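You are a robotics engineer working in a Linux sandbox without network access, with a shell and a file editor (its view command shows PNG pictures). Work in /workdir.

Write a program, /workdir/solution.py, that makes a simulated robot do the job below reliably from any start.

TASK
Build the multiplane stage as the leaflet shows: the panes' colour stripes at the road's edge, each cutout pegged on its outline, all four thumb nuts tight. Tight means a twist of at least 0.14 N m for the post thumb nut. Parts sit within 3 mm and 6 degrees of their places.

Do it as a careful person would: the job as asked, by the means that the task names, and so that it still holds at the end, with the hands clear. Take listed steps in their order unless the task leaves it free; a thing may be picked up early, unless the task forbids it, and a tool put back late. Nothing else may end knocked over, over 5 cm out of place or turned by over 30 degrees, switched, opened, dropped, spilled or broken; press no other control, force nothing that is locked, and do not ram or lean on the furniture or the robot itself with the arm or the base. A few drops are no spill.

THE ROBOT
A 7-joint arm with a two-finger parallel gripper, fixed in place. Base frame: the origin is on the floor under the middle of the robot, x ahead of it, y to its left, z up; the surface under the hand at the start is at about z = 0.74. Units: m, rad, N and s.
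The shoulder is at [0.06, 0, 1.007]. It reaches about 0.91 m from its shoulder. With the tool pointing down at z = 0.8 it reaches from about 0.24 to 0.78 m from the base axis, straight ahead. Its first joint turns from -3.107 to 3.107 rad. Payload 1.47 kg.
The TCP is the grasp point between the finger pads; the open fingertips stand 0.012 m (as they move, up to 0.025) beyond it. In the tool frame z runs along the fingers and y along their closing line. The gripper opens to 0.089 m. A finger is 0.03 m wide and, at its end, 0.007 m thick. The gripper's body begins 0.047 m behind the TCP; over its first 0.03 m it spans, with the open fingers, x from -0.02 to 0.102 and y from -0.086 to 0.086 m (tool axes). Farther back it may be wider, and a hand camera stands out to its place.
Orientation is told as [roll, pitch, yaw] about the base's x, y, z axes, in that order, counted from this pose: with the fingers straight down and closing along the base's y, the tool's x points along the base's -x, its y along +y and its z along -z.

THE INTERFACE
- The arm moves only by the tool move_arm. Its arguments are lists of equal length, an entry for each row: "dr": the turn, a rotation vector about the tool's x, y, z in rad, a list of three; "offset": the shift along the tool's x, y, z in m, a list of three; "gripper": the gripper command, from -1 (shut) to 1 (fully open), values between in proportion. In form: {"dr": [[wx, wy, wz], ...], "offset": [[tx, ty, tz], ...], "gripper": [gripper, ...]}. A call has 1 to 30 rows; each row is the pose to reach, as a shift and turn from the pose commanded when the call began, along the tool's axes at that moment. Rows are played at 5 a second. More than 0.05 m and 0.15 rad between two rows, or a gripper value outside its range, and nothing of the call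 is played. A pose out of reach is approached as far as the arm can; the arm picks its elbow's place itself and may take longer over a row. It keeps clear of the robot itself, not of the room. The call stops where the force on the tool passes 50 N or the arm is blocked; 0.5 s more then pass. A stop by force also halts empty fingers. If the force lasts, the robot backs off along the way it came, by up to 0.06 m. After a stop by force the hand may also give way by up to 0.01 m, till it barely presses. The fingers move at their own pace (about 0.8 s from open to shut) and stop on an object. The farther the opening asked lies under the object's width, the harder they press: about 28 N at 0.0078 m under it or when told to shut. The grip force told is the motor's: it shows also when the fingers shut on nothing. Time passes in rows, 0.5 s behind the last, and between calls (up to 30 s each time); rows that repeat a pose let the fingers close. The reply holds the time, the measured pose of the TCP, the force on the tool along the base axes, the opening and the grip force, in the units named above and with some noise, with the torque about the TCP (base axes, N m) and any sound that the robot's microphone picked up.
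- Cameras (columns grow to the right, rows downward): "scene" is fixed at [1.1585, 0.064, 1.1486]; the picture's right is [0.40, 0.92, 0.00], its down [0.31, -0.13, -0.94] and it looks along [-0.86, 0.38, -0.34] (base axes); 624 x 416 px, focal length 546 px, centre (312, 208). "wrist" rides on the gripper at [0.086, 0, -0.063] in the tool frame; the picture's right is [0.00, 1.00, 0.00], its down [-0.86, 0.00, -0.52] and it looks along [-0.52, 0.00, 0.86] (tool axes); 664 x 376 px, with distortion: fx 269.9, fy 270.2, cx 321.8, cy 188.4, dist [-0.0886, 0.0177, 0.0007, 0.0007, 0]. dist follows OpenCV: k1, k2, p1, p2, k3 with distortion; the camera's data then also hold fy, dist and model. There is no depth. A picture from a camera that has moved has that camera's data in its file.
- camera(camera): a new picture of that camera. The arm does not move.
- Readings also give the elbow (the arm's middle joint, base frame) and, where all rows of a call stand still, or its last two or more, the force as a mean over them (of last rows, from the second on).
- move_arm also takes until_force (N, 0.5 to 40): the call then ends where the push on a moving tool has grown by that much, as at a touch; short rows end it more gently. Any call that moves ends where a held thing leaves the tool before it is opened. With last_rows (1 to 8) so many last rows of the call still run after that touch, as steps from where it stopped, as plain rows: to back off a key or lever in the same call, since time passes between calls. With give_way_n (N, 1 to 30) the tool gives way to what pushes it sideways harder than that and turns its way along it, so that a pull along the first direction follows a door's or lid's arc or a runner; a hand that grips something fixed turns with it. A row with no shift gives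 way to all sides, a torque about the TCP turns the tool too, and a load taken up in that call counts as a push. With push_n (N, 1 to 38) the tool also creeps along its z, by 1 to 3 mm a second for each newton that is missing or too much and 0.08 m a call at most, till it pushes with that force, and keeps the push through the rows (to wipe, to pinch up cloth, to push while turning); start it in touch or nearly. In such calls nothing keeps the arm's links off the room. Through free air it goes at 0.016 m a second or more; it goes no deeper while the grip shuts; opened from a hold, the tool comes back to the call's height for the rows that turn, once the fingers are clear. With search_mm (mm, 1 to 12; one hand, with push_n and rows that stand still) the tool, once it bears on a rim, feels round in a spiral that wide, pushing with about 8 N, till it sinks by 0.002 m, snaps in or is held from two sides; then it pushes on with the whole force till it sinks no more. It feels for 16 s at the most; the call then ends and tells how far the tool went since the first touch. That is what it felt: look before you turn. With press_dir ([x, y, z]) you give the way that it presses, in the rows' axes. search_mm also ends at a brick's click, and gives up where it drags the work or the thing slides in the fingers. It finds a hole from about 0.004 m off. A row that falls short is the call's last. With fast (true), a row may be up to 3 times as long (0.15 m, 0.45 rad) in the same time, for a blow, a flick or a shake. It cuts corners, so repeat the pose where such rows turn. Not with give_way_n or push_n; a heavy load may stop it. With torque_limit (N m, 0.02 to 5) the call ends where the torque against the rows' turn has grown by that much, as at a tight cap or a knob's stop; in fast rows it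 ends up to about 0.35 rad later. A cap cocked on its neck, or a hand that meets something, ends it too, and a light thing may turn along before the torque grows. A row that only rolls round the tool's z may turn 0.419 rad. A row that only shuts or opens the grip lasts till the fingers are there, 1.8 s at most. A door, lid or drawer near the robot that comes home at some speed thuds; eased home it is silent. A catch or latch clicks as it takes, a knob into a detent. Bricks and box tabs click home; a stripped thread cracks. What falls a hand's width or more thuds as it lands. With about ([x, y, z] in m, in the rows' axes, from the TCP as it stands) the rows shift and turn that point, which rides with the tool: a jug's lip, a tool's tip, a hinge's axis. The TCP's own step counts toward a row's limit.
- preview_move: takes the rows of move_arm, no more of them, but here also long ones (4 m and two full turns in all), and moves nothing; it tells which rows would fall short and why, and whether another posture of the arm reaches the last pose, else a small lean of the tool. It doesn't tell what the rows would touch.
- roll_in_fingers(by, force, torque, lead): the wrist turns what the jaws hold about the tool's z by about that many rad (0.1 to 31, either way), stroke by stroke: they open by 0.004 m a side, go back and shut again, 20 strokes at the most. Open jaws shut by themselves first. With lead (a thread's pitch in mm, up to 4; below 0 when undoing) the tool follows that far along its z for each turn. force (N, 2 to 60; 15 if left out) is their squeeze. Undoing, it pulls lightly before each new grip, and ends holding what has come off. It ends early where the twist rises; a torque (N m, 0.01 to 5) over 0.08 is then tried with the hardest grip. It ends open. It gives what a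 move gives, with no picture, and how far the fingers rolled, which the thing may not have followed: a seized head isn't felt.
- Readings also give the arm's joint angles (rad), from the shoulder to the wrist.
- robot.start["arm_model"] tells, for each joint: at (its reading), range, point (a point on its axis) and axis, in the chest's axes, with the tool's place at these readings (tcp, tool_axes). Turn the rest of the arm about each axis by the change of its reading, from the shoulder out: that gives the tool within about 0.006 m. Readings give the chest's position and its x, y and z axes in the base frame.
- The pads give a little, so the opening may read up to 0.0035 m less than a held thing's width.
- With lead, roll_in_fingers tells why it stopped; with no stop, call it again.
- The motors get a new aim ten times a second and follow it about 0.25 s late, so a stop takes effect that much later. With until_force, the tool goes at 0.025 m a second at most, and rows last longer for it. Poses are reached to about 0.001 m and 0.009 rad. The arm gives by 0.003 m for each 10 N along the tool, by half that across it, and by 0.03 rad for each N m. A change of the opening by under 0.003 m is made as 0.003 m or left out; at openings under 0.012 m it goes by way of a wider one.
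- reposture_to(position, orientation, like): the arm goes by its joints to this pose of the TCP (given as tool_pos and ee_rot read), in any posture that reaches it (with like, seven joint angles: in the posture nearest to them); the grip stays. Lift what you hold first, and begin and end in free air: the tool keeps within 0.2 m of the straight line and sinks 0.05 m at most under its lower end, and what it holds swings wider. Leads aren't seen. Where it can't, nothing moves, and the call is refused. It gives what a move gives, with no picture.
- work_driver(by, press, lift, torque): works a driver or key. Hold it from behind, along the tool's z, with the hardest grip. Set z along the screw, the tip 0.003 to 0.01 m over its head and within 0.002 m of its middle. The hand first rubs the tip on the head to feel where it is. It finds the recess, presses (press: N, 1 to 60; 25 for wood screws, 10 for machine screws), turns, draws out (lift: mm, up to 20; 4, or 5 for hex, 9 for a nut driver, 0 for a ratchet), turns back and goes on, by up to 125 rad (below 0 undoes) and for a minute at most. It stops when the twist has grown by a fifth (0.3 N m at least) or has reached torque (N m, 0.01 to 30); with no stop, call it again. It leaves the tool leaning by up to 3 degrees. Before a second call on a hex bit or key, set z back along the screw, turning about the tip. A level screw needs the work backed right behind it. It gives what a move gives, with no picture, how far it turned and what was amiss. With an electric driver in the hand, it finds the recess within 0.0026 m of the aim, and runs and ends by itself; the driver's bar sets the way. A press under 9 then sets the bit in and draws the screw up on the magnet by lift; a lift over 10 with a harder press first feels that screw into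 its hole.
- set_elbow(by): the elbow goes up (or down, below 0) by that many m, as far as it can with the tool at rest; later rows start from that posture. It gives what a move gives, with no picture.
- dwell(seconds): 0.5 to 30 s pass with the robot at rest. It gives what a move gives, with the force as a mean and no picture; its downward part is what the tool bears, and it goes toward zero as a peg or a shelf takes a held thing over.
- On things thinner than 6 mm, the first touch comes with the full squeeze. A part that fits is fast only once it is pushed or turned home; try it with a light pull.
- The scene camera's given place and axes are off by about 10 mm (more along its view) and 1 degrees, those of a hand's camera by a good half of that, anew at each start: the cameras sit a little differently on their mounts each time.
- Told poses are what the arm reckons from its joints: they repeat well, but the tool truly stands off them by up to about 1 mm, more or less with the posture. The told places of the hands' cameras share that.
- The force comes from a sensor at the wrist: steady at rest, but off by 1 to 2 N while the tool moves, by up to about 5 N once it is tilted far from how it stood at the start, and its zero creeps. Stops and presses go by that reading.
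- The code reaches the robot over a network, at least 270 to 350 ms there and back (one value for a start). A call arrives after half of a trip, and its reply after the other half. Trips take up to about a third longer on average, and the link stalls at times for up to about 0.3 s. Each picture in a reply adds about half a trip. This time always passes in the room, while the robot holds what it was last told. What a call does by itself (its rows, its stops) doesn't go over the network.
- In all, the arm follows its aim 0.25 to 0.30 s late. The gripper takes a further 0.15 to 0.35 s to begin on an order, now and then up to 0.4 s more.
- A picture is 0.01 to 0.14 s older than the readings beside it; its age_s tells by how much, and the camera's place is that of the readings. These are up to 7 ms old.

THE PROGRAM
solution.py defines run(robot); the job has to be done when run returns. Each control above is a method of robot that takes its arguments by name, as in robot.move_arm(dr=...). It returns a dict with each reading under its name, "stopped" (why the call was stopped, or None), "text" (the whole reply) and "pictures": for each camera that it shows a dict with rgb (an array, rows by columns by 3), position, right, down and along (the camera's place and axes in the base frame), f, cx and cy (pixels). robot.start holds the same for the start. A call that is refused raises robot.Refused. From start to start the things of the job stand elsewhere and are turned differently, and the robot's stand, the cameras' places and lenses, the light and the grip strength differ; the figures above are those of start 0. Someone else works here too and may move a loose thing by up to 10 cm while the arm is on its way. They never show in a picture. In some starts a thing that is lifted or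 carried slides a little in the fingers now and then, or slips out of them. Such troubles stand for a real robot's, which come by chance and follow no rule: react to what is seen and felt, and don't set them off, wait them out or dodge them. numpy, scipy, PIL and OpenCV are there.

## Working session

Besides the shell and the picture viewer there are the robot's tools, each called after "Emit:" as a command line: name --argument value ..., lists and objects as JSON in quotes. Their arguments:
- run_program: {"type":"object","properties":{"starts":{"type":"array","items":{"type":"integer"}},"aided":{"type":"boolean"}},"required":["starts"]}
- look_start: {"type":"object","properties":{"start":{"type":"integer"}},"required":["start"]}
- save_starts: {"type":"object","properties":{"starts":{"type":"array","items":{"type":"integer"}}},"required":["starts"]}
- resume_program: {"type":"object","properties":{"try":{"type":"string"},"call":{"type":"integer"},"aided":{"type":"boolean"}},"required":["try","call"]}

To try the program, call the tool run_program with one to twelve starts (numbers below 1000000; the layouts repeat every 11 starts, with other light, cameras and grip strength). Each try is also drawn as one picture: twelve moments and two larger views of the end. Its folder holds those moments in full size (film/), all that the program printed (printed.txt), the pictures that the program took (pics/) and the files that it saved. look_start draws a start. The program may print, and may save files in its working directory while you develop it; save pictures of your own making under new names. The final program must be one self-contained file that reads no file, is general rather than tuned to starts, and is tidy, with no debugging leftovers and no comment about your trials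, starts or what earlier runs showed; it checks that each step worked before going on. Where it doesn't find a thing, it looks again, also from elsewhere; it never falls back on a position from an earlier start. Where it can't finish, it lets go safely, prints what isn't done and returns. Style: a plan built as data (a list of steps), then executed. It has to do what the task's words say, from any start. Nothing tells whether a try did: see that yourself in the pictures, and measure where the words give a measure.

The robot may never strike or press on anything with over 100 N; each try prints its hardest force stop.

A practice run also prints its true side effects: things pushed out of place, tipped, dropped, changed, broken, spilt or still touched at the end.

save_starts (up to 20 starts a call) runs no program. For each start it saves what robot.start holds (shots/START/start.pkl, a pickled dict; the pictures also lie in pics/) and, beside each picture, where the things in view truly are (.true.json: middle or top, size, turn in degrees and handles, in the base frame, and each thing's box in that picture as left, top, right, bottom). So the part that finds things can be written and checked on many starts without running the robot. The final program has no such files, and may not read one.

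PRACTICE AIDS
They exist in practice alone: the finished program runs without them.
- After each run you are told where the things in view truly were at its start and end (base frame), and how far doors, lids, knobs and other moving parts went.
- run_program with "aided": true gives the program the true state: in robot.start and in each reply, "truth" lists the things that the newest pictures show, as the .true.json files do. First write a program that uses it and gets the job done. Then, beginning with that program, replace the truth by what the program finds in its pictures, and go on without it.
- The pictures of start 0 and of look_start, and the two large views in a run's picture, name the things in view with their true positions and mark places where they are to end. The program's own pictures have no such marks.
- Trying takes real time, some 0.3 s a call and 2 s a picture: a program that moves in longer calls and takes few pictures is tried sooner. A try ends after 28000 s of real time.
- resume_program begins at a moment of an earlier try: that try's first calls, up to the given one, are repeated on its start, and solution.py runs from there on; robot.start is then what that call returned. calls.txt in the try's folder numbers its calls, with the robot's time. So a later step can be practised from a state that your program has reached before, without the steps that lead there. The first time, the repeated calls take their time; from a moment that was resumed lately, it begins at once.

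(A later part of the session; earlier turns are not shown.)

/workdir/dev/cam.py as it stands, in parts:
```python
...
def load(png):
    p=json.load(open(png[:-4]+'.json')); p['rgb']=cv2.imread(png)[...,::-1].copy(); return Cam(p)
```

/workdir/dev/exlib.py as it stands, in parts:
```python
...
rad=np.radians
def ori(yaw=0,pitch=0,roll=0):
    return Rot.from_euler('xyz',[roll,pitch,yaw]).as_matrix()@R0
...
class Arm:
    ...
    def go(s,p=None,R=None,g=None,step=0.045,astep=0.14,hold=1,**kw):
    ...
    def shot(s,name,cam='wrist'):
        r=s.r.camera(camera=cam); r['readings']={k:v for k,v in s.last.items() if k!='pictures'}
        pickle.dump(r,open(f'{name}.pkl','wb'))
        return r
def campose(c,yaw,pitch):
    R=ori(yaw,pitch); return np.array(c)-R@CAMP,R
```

```bash
cd /workdir; head -c 3000 runs/003_start0/printed.txt; cat > dev/sheet.py <<'E'
import sys,cv2,pickle,numpy as np
def rd(f,rot=False):
    if f.endswith('.pkl'):
        r=pickle.load(open(f,'rb')); a=list(r['pictures'].values())[0]['rgb'][...,::-1]
    else: a=cv2.imread(f)
    return a[::-1,::-1] if rot else a
def sheet(ims,cols,s=1,labels=None):
    ims=[cv2.resize(np.ascontiguousarray(a),None,fx=s,fy=s,interpolation=cv2.INTER_CUBIC) for a in ims]
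    H=max(a.shape[0] for a in ims); W=max(a.shape[1] for a in ims)
    out=np.zeros((H*((len(ims)+cols-1)//cols),W*cols,3),np.uint8)
    for i,a in enumerate(ims):
        if labels: cv2.putText(a,labels[i],(3,14),0,0.5,(255,0,255),1,cv2.LINE_AA)
        out[i//cols*H:i//cols*H+a.shape[0],i%cols*W:i%cols*W+a.shape[1]]=a
    return out
if __name__=='__main__':
    out,cols,s,rot=sys.argv[1],int(sys.argv[2]),float(sys.argv[3]),int(sys.argv[4])
    cv2.imwrite(out,sheet([rd(f,rot) for f in sys.argv[5:]],cols,s,[f.split('/')[-1] for f in sys.argv[5:]]))
E
python3 dev/sheet.py tmp/a.png 2 1.5 1 runs/003_start0/leaf{0,1,2,3,4,5}.pkl
```

```text
go [0.3  0.5  1.05] -> [0.3    0.5002 1.05  ] [0.0, 0.0, 1.766] F [-0.1, 0.3, 0.0] op 0.0888 None t 8.6 q [1.447, 0.286, -0.391, 1.463, 0.108, 1.414, 2.428]
go [0.3939 0.6642 0.9898] -> [0.3947 0.6636 0.9897] [-0.005, -0.59, 1.761] F [0.9, 0.7, -0.2] op 0.0888 None t 10.6 q [1.175, 0.675, -0.253, 1.218, 0.705, 0.918, 2.049]
go [0.274  0.7584 1.0245] -> [0.2742 0.7583 1.0248] [0.006, -0.595, 1.761] F [0.7, 0.1, 0.0] op 0.0888 None t 14.0 q [1.344, 0.841, -0.253, 0.869, 0.592, 0.984, 2.384]
go [0.4803 0.7981 1.0245] -> [0.3106 0.7653 1.0247] [0.002, -0.594, 1.761] F [0.6, 0.6, -0.8] op 0.0888 None t 15.8 q [1.215, 1.121, -0.239, 0.365, 0.581, 1.192, 2.456]
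go [0.485  0.7734 0.9701] -> [0.3129 0.7643 1.0236] [0.0, -0.597, 1.763] F [0.6, 0.4, 0.1] op 0.0888 None t 18.3 q [1.201, 1.159, -0.246, 0.298, 0.59, 1.215, 2.464]
go [0.2788 0.7337 0.9701] -> [0.2784 0.7342 0.9703] [0.0, -0.597, 1.763] F [0.9, 0.7, 0.0] op 0.0888 None t 20.5 q [1.386, 0.737, -0.265, 1.196, 0.675, 0.794, 2.236]
go [0.377  0.7526 0.9701] -> [0.3713 0.7505 0.9705] [-0.003, -0.588, 1.765] F [0.7, 0.4, 0.0] op 0.0888 None t 23.4 q [1.129, 1.208, -0.243, 0.353, 0.632, 1.155, 2.342]
go [0.35 0.55 1.05] -> [0.3498 0.5497 1.0502] [0.005, -0.004, 1.758] F [0.0, 0.5, -0.2] op 0.0888 None t 26.2 q [1.349, 0.602, -0.459, 1.016, 0.26, 1.574, 2.346]
go [0.2769 0.6856 0.8995] -> [0.2851 0.6693 0.9133] [0.0, 0.0, 1.765] F [-0.4, 0.0, 0.2] op 0.0888 None t 29.0 q [1.314, 1.145, -0.302, 0.435, 0.272, 1.58, 2.564]
go [0.3849 0.7064 0.8995] -> [0.2868 0.6689 0.9121] [0.0, 0.002, 1.765] F [-0.6, 0.0, -0.1] op 0.0888 None t 30.6 q [1.306, 1.155, -0.291, 0.415, 0.265, 1.588, 2.566]
go [0.493  0.7272 0.8995] -> [0.2882 0.6691 0.9121] [-0.002, 0.0, 1.765] F [-0.2, -0.3, 0.1] op 0.0888 None t 32.1 q [1.304, 1.157, -0.291, 0.412, 0.265, 1.587, 2.564]
go [0.35 0.5  1.05] -> [0.3496 0.5003 1.0498] [0.0, 0.0, -1.578] F [0.1, -0.1, -0.3] op 0.0888 None t 38.9 q [0.955, 0.365, 0.12, 1.333, -0.042, 1.447, -0.492]
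go [0.3    0.4887 0.9017] -> [0.3004 0.4879 0.9015] [0.0, 0.536, -1.566] F [0.3, 0.3, 0.0] op 0.0888 None t 40.8 q [0.834, 0.112, 0.262, 2.281, 0.681, 0.344, -1.087]
go [0.3   0.514 0.937] -> [0.2996 0.5143 0.937 ] [-0.002, 0.005, -1.574] F [-0.2, -0.6, 0.3] op 0.0888 None t 43.1 q [1.058, 0.347, 0.087, 1.679, -0.028, 1.112, -0.414]
go [0.3    0.4987 0.8566] -> [0.3001 0.4992 0.8574] [-0.004, 0.431, -1.573] F [0.0, 0.3, -0.4] op 0.0888 None t 45.5 q [0.859, 0.248, 0.25, 2.222, 0.445, 0.325, -0.88]
go [0.21   0.3407 0.7914] -> [0.2099 0.3397 0.7906] [0.005, 0.351, -1.569] F [-0.1, 0.3, -0.1] op 0.0888 None t 48.0 q [0.819, -0.026, 0.449, 2.766, 1.059, 0.124, -1.34]
go [0.29   0.3407 0.7914] -> [0.2889 0.3416 0.7902] [-0.001, 0.353, -1.572] F [-0.3, -0.2, -0.2] op 0.0888 None t 50.7 q [0.686, 0.079, 0.325, 2.63, 0.88, 0.211, -1.408]
go [0.37   0.3307 0.7914] -> [0.3713 0.3307 0.7915] [-0.003, 0.345, -1.574] F [0.3, -0.3, -0.1] op 0.0888 None t 52.7 q [0.585, 0.187, 0.209, 2.466, 0.703, 0.318, -1.435]
go 
```

View /workdir/tmp/a.png

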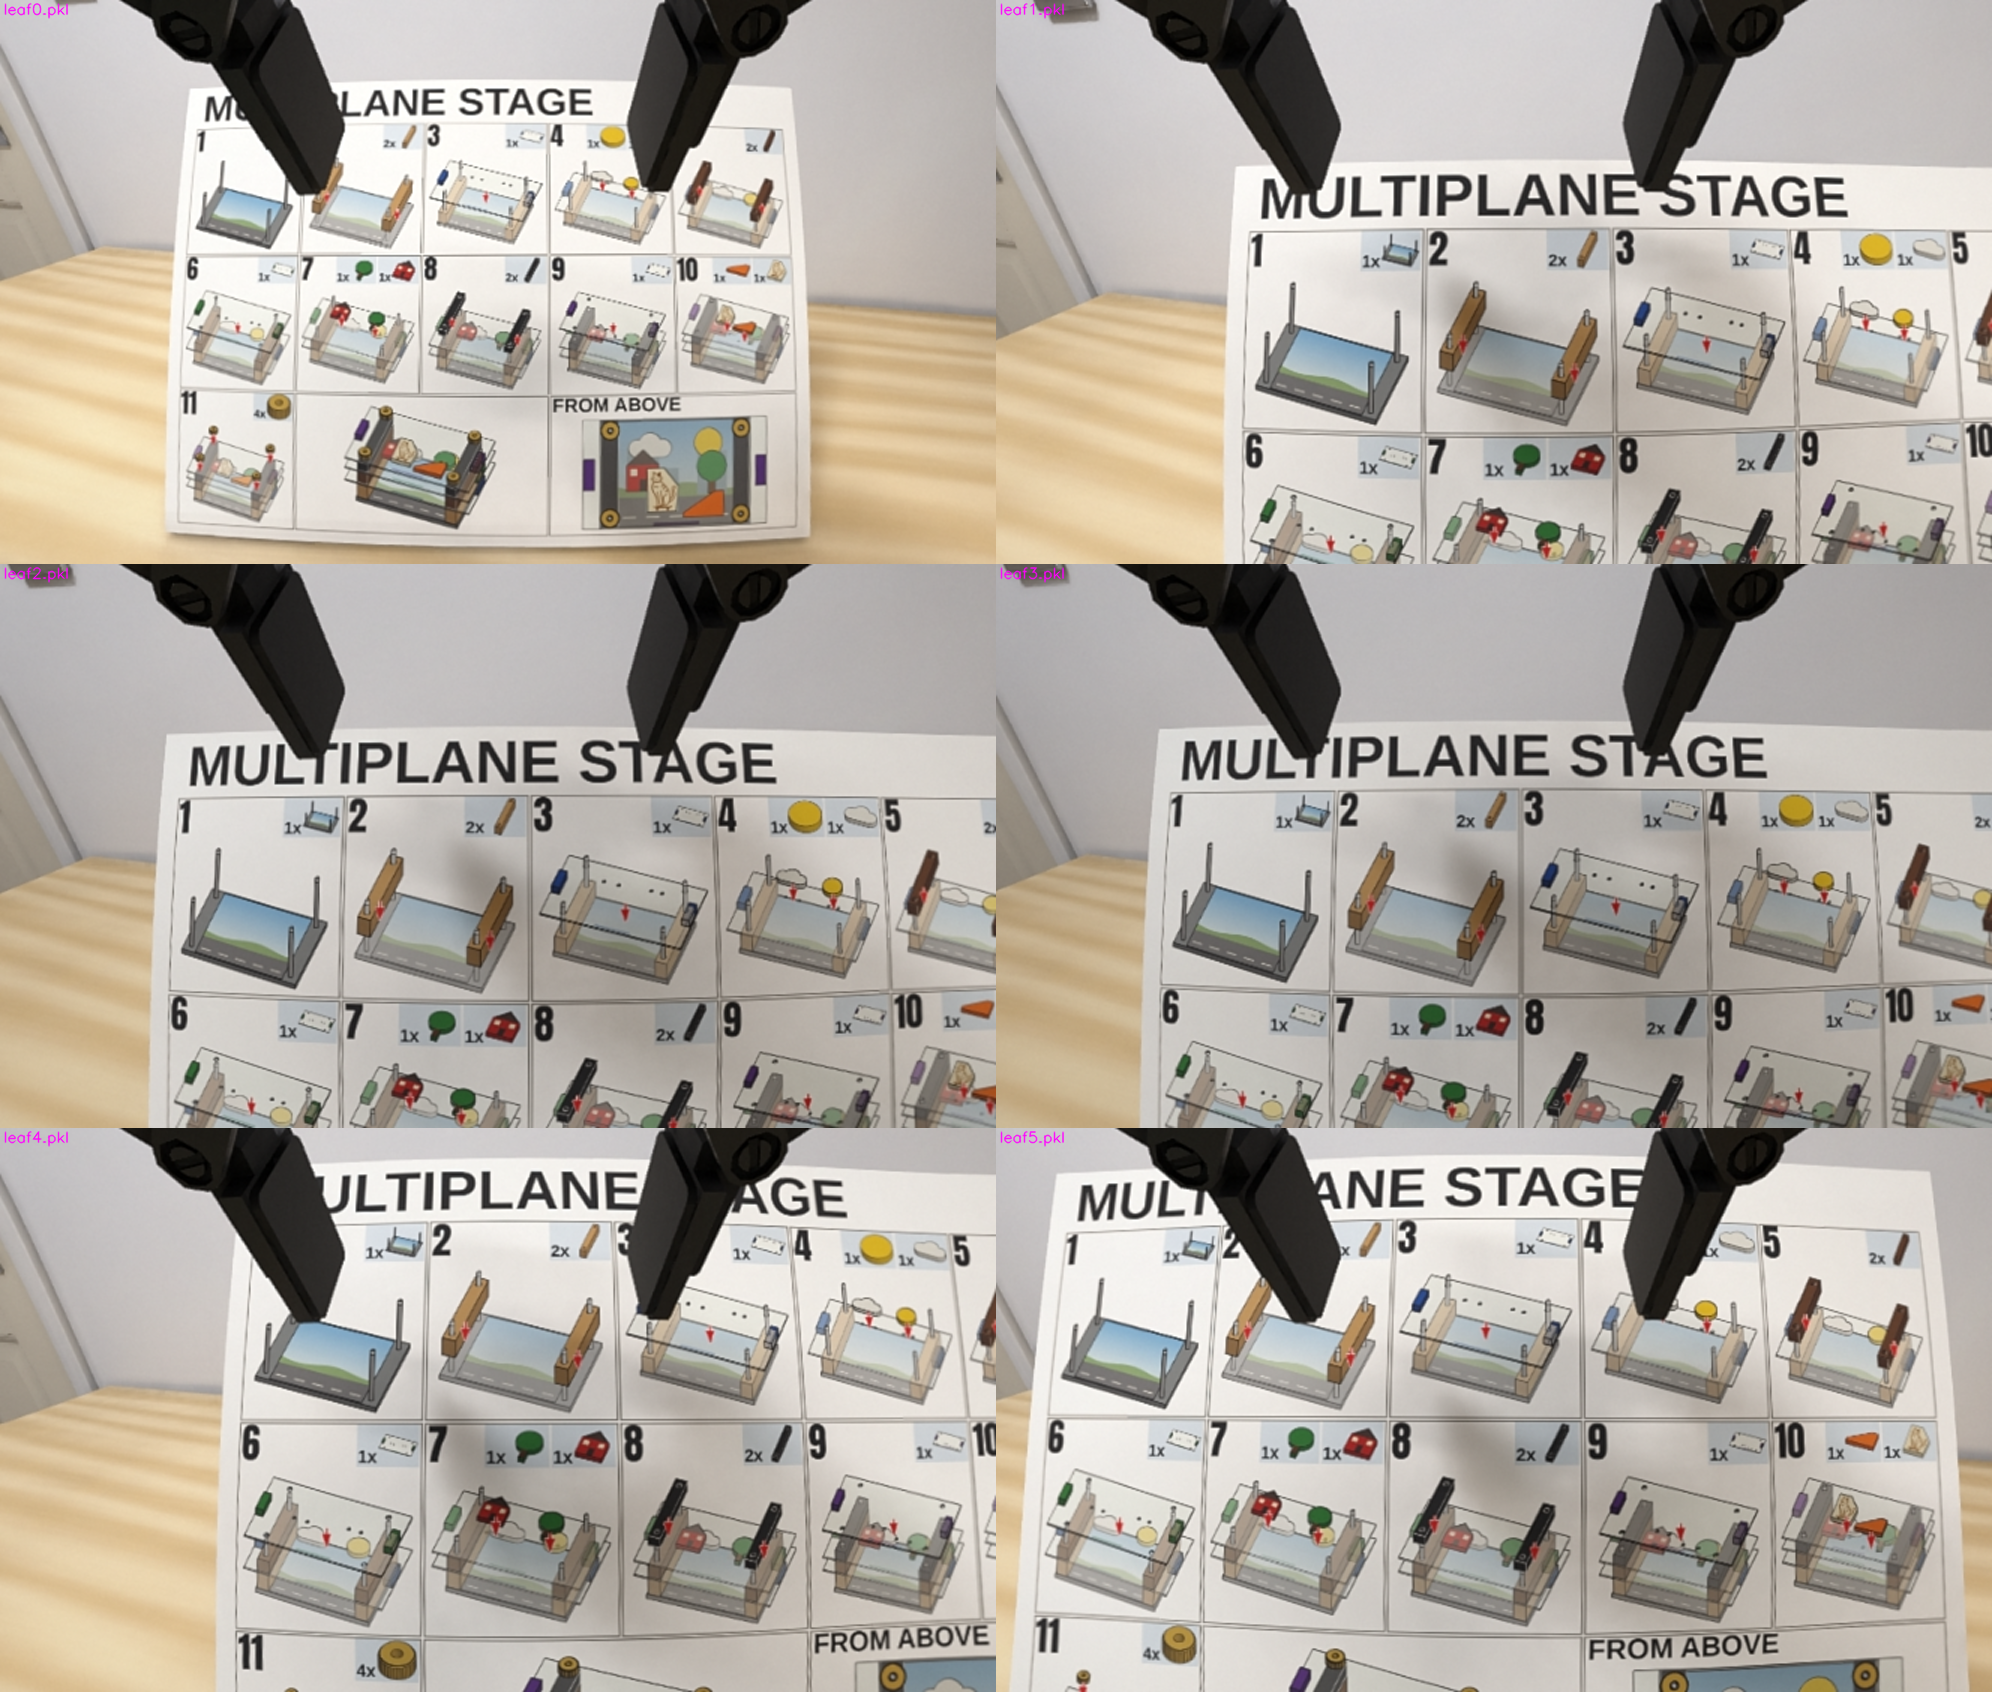

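```bash
cd /workdir; python3 dev/sheet.py tmp/a.png 2 1.5 0 runs/003_start0/v{0,1,2,3,4,5}.pkl; python3 dev/sheet.py tmp/b.png 2 1.5 0 runs/003_start0/v{6,7,8,9,10,11}.pkl
```

```text
(no output)
```

View /workdir/tmp/a.png

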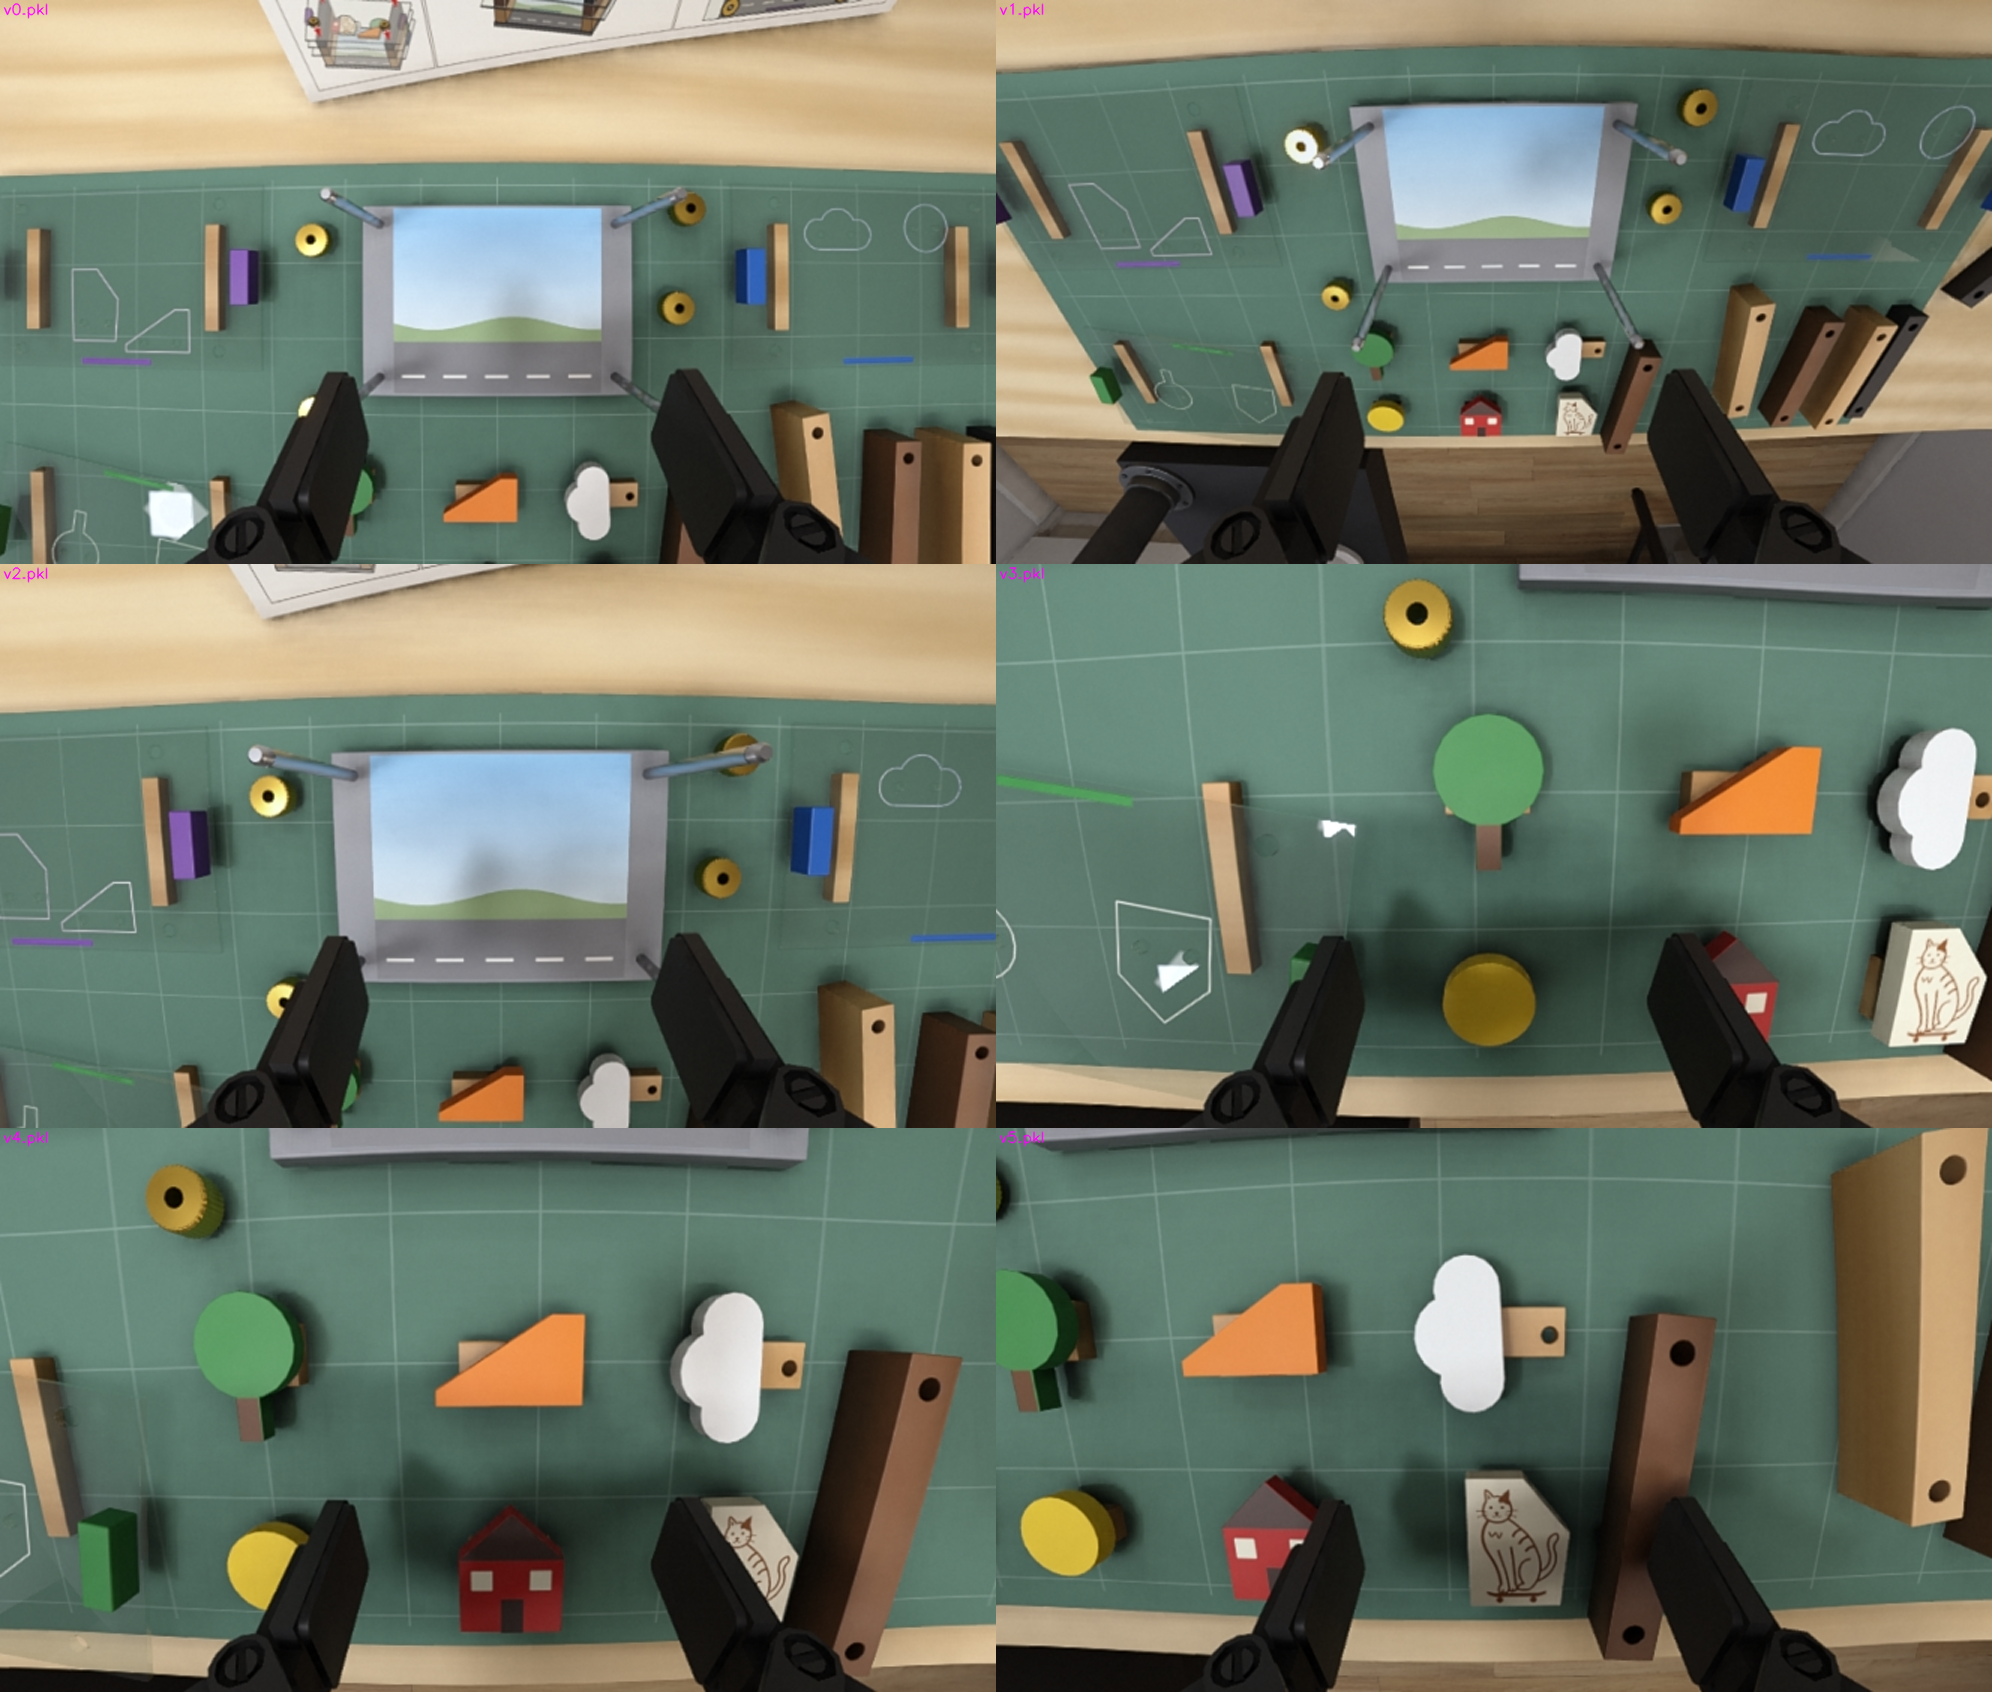

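View /workdir/tmp/b.png

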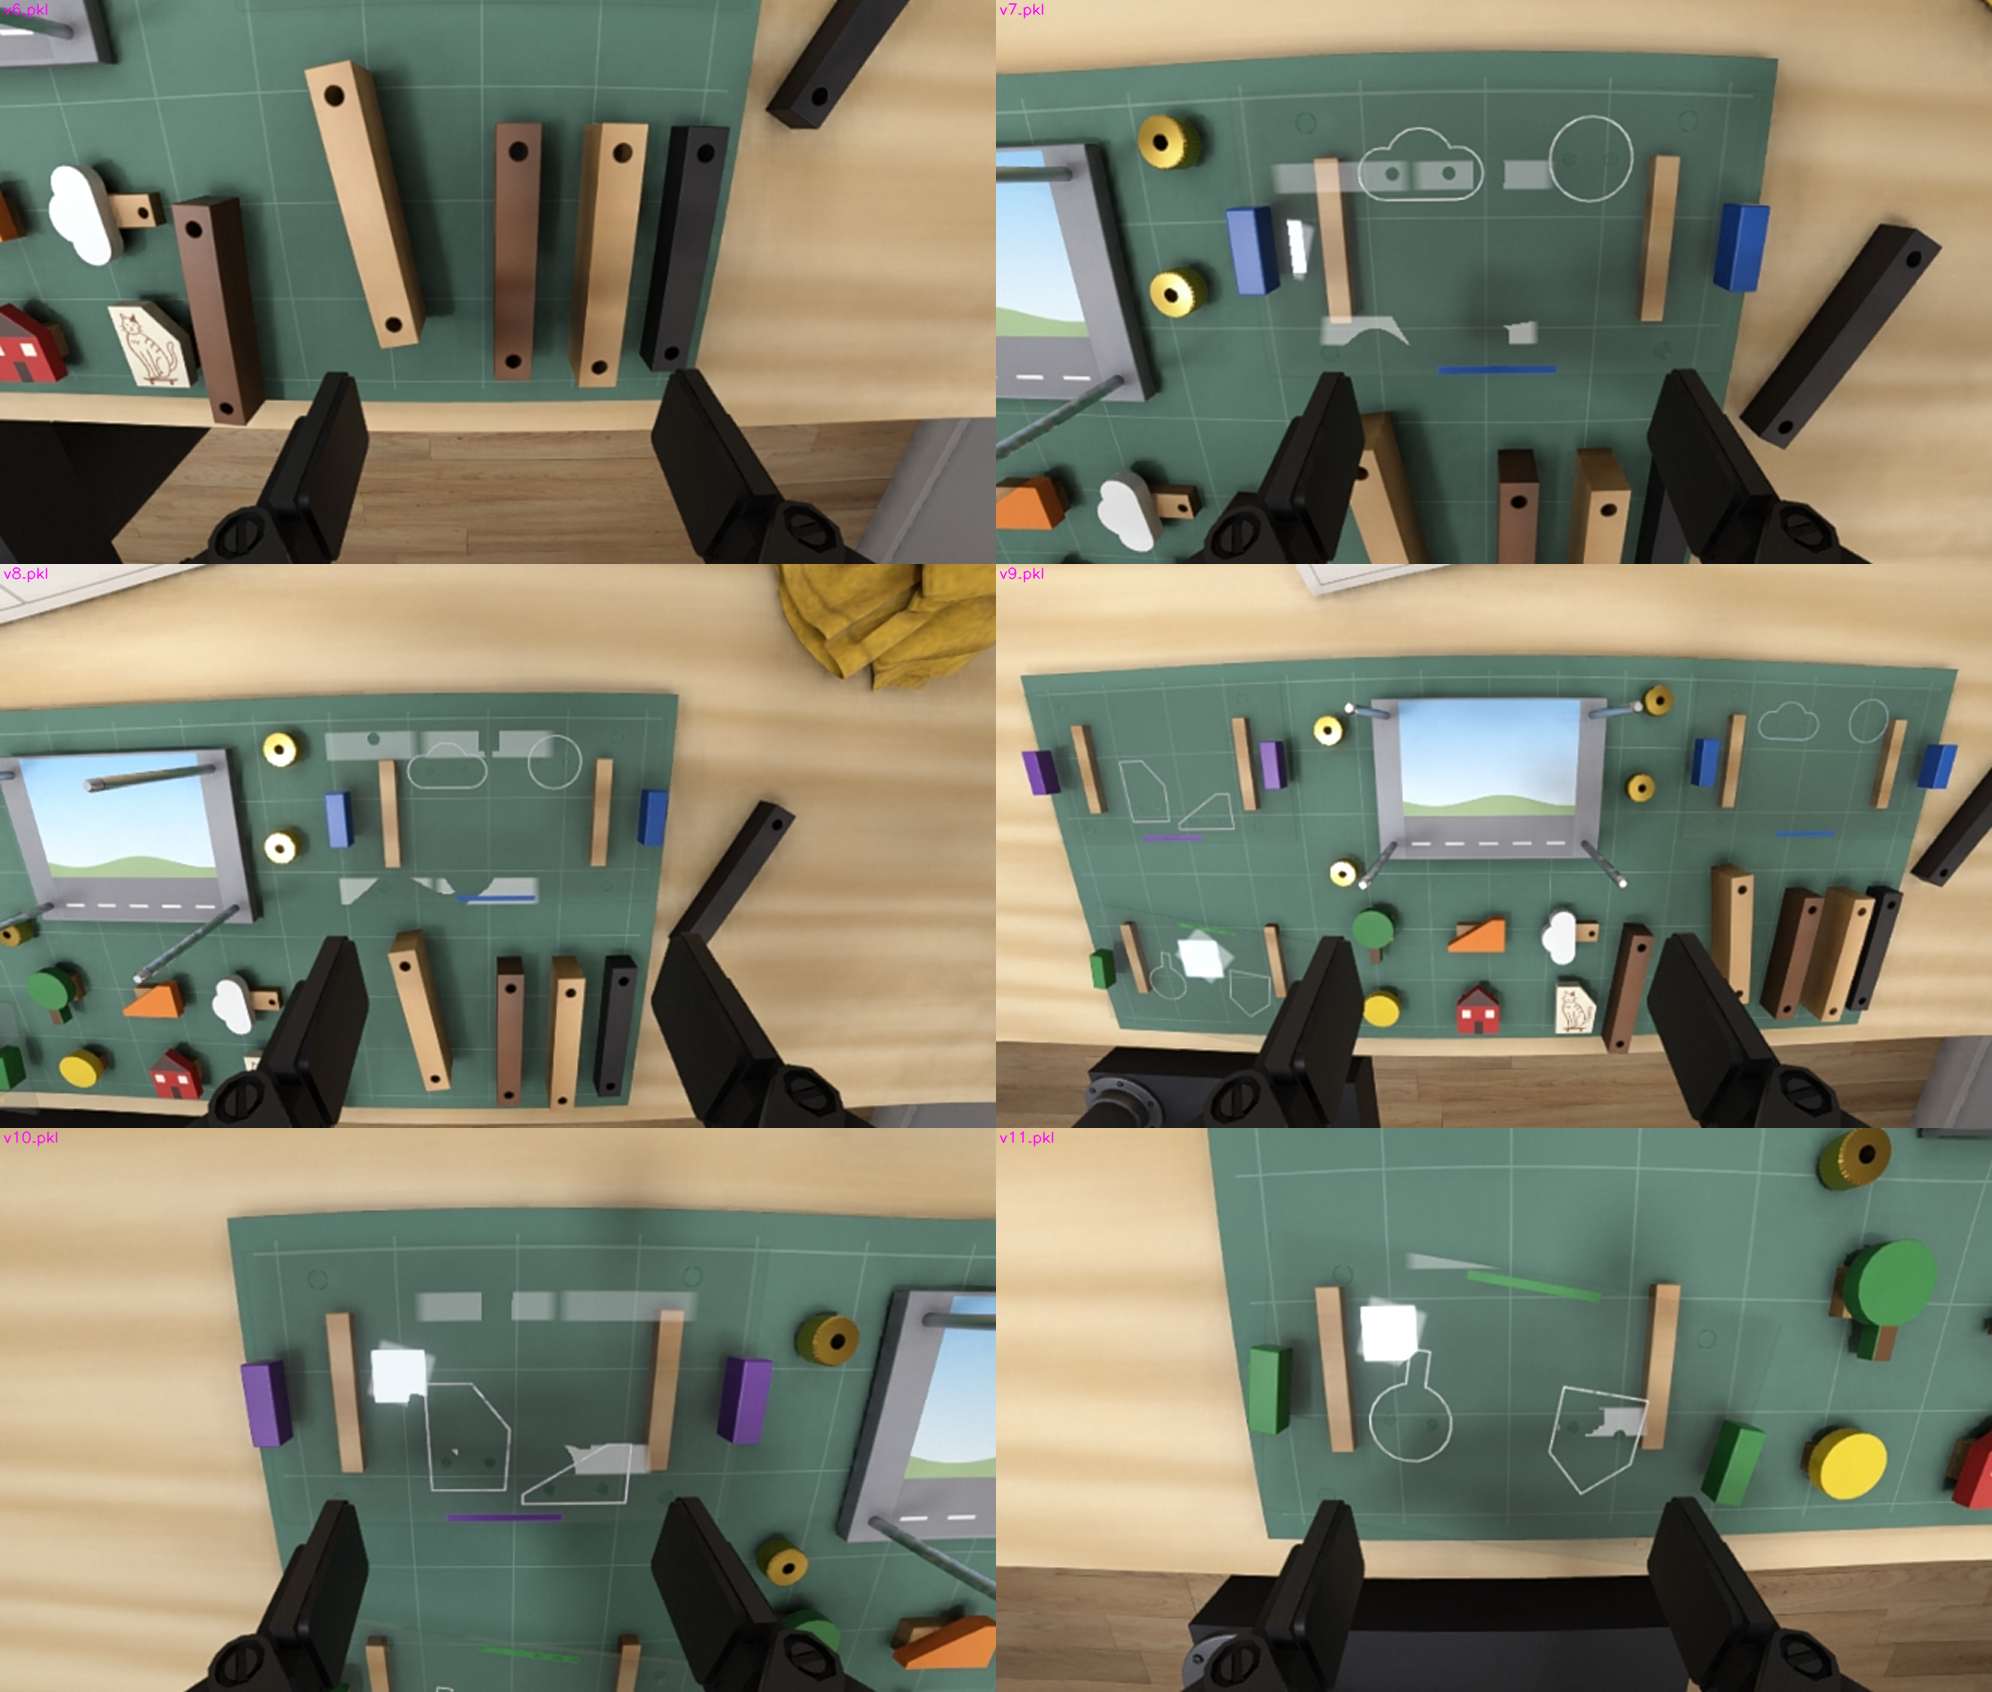

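```bash
cd /workdir; cat dev/exlib.py > solution.py; cat >> solution.py <<'E'
def rel(a,d=(0,0,0),w=(0,0,0),n=1,hold=0,**kw):
    d=a.R.T@np.array(d,float); w=a.R.T@np.array(w,float)
    ks=list(range(1,n+1))+[n]*hold
    a.last=a.r.move_arm(dr=[list(w*k/n) for k in ks],offset=[list(d*k/n) for k in ks],gripper=[a.g]*len(ks),**kw)
    return a.last
def st(a,tag):
    l=a.last; print(tag,l['tool_pos'],l['ee_rot'],'F',l['ft_force'],'T',l['ft_torque'],'op',l['opening'],l['grasp_force'],l['stopped'],l['clock'])
def run(robot):
    a=Arm(robot)
    P=np.pi
    a.go([0.55,0.0,1.0],ori(P))
    k=0
    for c,yw,pt in [((0.68,0.0,1.0),180,31),((0.70,0.0,0.96),180,15),((0.74,0.0,0.97),180,0),((0.68,0.08,0.97),-90,0),((0.68,0.0,0.97),-90,25),((0.68,-0.08,0.97),90,0),((0.68,0.0,0.97),90,25),((0.62,-0.05,0.97),45,5),((0.62,0.05,0.97),-45,5),
          ((0.72,0.02,0.92),180,-15)]:
        a.go(*campose(c,rad(yw),rad(pt)),hold=3); a.shot(f'c{k}'); k+=1
    a.go([0.55,0.0,1.0],ori(P))
    # close views of a near post (0.633,0.07)
    for c,yw,pt in [((0.645,0.07,0.90),180,0),((0.66,0.035,0.885),180,10),((0.645,0.07,0.89),180,25)]:
        p,R=campose(c,rad(yw),rad(pt)); a.go(p+[0,0,0.05],R); a.go(p,R,hold=3); a.shot(f'c{k}'); k+=1
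    a.go([0.55,0.0,0.95],ori(P))
    # precision tests
    print('settle')
    a.go([0.66,0.07,0.90],ori(P),hold=0)
    for i in range(3):
        a.last=robot.dwell(seconds=0.5); st(a,'dwell')
    print(a.last['text'])
    for d in [(0.0002,0,0)]*4+[(-0.0002,0,0)]*4+[(0,0.0003,0)]*3+[(0,-0.0003,0)]*3+[(0,0,-0.005)]*3+[(0,0,0.015)]:
        rel(a,d); st(a,str(d))
    for w in [(0,0,0.002)]*4+[(0,0,-0.002)]*4:
        rel(a,w=w); st(a,str(w))
    # gripper
    for g in [0.5,0,-0.25,-0.5,-0.6,-0.7,-0.8,-1,-0.5,-0.45,-0.4]:
        a.g=g; rel(a,hold=2); st(a,'g %g'%g)
    # touch the mat between the green pane and purple pane
    for g in [-1,-0.55,-0.2,0.2]:
        a.go([0.59,-0.12,0.92],ori(P),g=g,hold=3) if g==-1 else a.go(a.p+[0,0,0.01],g=g,hold=4)
        if g==-1: a.go([0.57,-0.125,0.80],ori(P)); a.shot('closed')
        if g==-1: a.go([0.53,0.135,0.92],ori(P)) if False else None
        rel(a,(0,0,-0.045),n=15,until_force=3); st(a,'touch %g'%g)
        a.last=robot.dwell(seconds=1); st(a,'  dwell')
        if g==-0.55: break
    print(a.last['text'])
    a.go(a.p+[0,0,0.1])
    # take the house and show it to the scene camera
    a.go([0.473,0.01,0.88],ori(P),g=0.3,hold=3); a.shot('h0')
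    a.go([0.473,0.01,0.80],ori(P)); a.go([0.473,0.01,0.781],ori(P),hold=2); a.shot('h1')
    a.g=-1; rel(a,hold=2); st(a,'grip')
    a.go([0.473,0.01,0.82],ori(P)); a.shot('h2')
    a.go([0.40,0.15,1.05],ori(P))
    s=robot.start['pictures']['scene']; print({k:v for k,v in s.items() if k!='rgb'})
    for i,(dist,yw) in enumerate([(0.22,180),(0.16,180),(0.16,-135),(0.16,-90)]):
        d=s['along']-0.3*s['down']; d/=np.linalg.norm(d)
        a.go(s['position']+d*dist+[0,0,0.025],ori(rad(yw)),hold=3); a.shot(f's{i}','scene')
E
```

```text
(no output)
```

Emit:
run_program --starts '[4]' --aided true

```text
start 4: the program ran to its end; ended at 160 s after 103 calls; force stops 0; side effects: plane house is still touched; picture: runs/004_start4/film.png
truly, at the start (base frame, m): tall riser middle [0.488, -0.451, 0.755], turned 119.0 degrees; tall riser middle [0.52, -0.305, 0.764], turned -90.0 degrees; pane with blue grips middle [0.685, -0.255, 0.765], turned -90.0 degrees; cloud cutout middle [0.569, -0.05, 0.755], turned -28.0 degrees; sun cutout middle [0.465, 0.066, 0.756], turned -21.0 degrees; medium riser middle [0.459, -0.141, 0.761], turned 72.0 degrees; medium riser middle [0.52, -0.265, 0.761], turned -90.0 degrees; pane with green grips middle [0.515, 0.255, 0.765], turned -90.0 degrees; house cutout middle [0.473, 0.01, 0.758], turned -90.0 degrees; tree cutout middle [0.545, 0.095, 0.758], turned -90.0 degrees; low riser middle [0.52, -0.225, 0.758], turned -90.0 degrees; low riser middle [0.461, -0.35, 0.758], turned 86.0 degrees; pane with purple grips middle [0.685, 0.255, 0.765], turned -90.0 degrees; skating cat cutout middle [0.473, -0.075, 0.758], turned -90.0 degrees; ramp cutout middle [0.546, 0.011, 0.758], turned -90.0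 degrees; post thumb nut middle [0.632, 0.117, 0.755], turned -90.0 degrees
truly, at the end (base frame, m): tall riser middle [0.488, -0.451, 0.755], turned 119.0 degrees; tall riser middle [0.52, -0.305, 0.764], turned -90.0 degrees; pane with blue grips middle [0.685, -0.255, 0.765], turned -90.0 degrees; cloud cutout middle [0.569, -0.05, 0.755], turned -28.0 degrees; sun cutout middle [0.465, 0.066, 0.756], turned -21.0 degrees; medium riser middle [0.459, -0.141, 0.761], turned 72.0 degrees; medium riser middle [0.52, -0.265, 0.761], turned -90.0 degrees; pane with green grips middle [0.515, 0.255, 0.765], turned -90.0 degrees; house cutout middle [0.096, 0.534, 1.188], turned 0.0 degrees; tree cutout middle [0.545, 0.095, 0.758], turned -90.0 degrees; low riser middle [0.52, -0.225, 0.758], turned -90.0 degrees; low riser middle [0.461, -0.35, 0.758], turned 86.0 degrees; pane with purple grips middle [0.685, 0.255, 0.765], turned -90.0 degrees; skating cat cutout middle [0.473, -0.075, 0.758], turned -90.0 degrees; ramp cutout middle [0.546, 0.011, 0.758], turned -90.0 degrees; post thumb nut middle [0.632, 0.117, 0.755], turned -90.0 degrees
3.14] F [0.0, -0.1, 0.2] T [0.01, -0.01, 0.0] op 0.0198 0.0 None 134.2
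clock: 134.2
tool_pos: [0.5705, -0.1253, 0.7741]
ee_rot: [0.003, 0.0, 3.14]
ft_force: [0.0, -0.1, 0.2]
mean force: [0.0, -0.08, 0.24]
ft_torque: [0.01, -0.01, 0.0]
opening: 0.0198
grasp_force: 0.0
joint angles: [0.314, 0.555, -0.583, 1.998, 0.454, 0.717, -0.548]
elbow: [0.251, 0.0321, 1.2331]
chest position: [0.0, -0.0002, 1.0069]
chest axes: [[1.0, 0.0, 0.0], [0.0, 1.0, 0.0], [0.0, 0.0, 1.0]]
go [ 0.5705 -0.1253  0.8741] -> [ 0.5698 -0.1249  0.8744] [0.003, 0.0, 3.14] F [0.1, -0.2, -0.3] op 0.0198 None t 135.8 q [0.387, 0.358, -0.682, 1.951, 0.276, 0.925, -0.431]
go [0.473 0.01  0.88 ] -> [0.4725 0.009  0.8795] [-0.002, -0.002, -3.136] F [0.3, -0.2, 0.0] op 0.0579 None t 138.1 q [0.648, -0.08, -0.623, 2.384, -0.061, 0.824, 0.061]
go [0.473 0.01  0.8  ] -> [0.4741 0.0098 0.8003] [-0.003, 0.0, 3.14] F [0.1, 0.0, 0.1] op 0.0579 None t 139.9 q [0.628, 0.143, -0.595, 2.445, 0.152, 0.583, -0.086]
go [0.473 0.01  0.781] -> [0.4727 0.01   0.7812] [0.003, 0.002, 3.14] F [0.0, 0.0, 0.1] op 0.0579 None t 141.3 q [0.614, 0.197, -0.569, 2.457, 0.206, 0.525, -0.122]
grip [0.4727, 0.01, 0.7813] [0.003, 0.002, 3.14] F [0.0, 0.0, 0.3] T [0.0, 0.0, 0.01] op 0.0358 28.3 None 143.8
go [0.473 0.01  0.82 ] -> [0.473  0.0102 0.8199] [0.003, 0.002, 3.14] F [0.1, -0.2, -0.4] op 0.0358 None t 145.0 q [0.642, 0.077, -0.613, 2.442, 0.068, 0.635, -0.023]
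go [0.4  0.15 1.05] -> [0.3996 0.1497 1.0503] [0.002, -0.002, 3.14] F [0.1, -0.2, -0.1] op 0.0358 None t 147.8 q [0.799, -0.387, -0.319, 2.162, -0.122, 1.353, 0.532]
{'position': array([0.0035, 0.6627, 1.2065]), 'right': array([-0.8122, -0.5834,  0.    ]), 'down': array([-0.2371,  0.3302, -0.9137]), 'along': array([ 0.533 , -0.7421, -0.4065]), 'f': 566.9, 'cx': 312.0, 'cy': 208.0, 'age_s': 0.072}
go [0.1308 0.4855 1.2036] -> [0.1297 0.4835 1.2046] [-0.002, 0.0, -3.136] F [-0.1, -0.1, -0.2] op 0.0358 None t 151.5 q [1.155, 0.18, 0.333, 1.133, -0.061, 1.836, 1.463]
go [0.0961 0.5338 1.2112] -> [0.0965 0.5337 1.2113] [-0.003, -0.002, 3.138] F [0.1, 0.2, -0.2] op 0.0358 None t 153.8 q [1.332, 0.487, 0.361, 0.665, -0.182, 2.009, 1.58]
go [0.0961 0.5338 1.2112] -> [0.0962 0.5335 1.2111] [-0.002, -0.002, -2.351] F [-0.1, -0.1, 0.0] op 0.0358 None t 156.9 q [1.29, 0.501, 0.463, 0.656, -0.237, 2.019, 0.808]
go [0.0961 0.5338 1.2112] -> [0.0961 0.5342 1.2114] [0.003, 0.0, -1.577] F [0.1, -0.2, 0.0] op 0.0358 None t 159.9 q [1.267, 0.525, 0.555, 0.627, -0.305, 2.039, 0.054]
```

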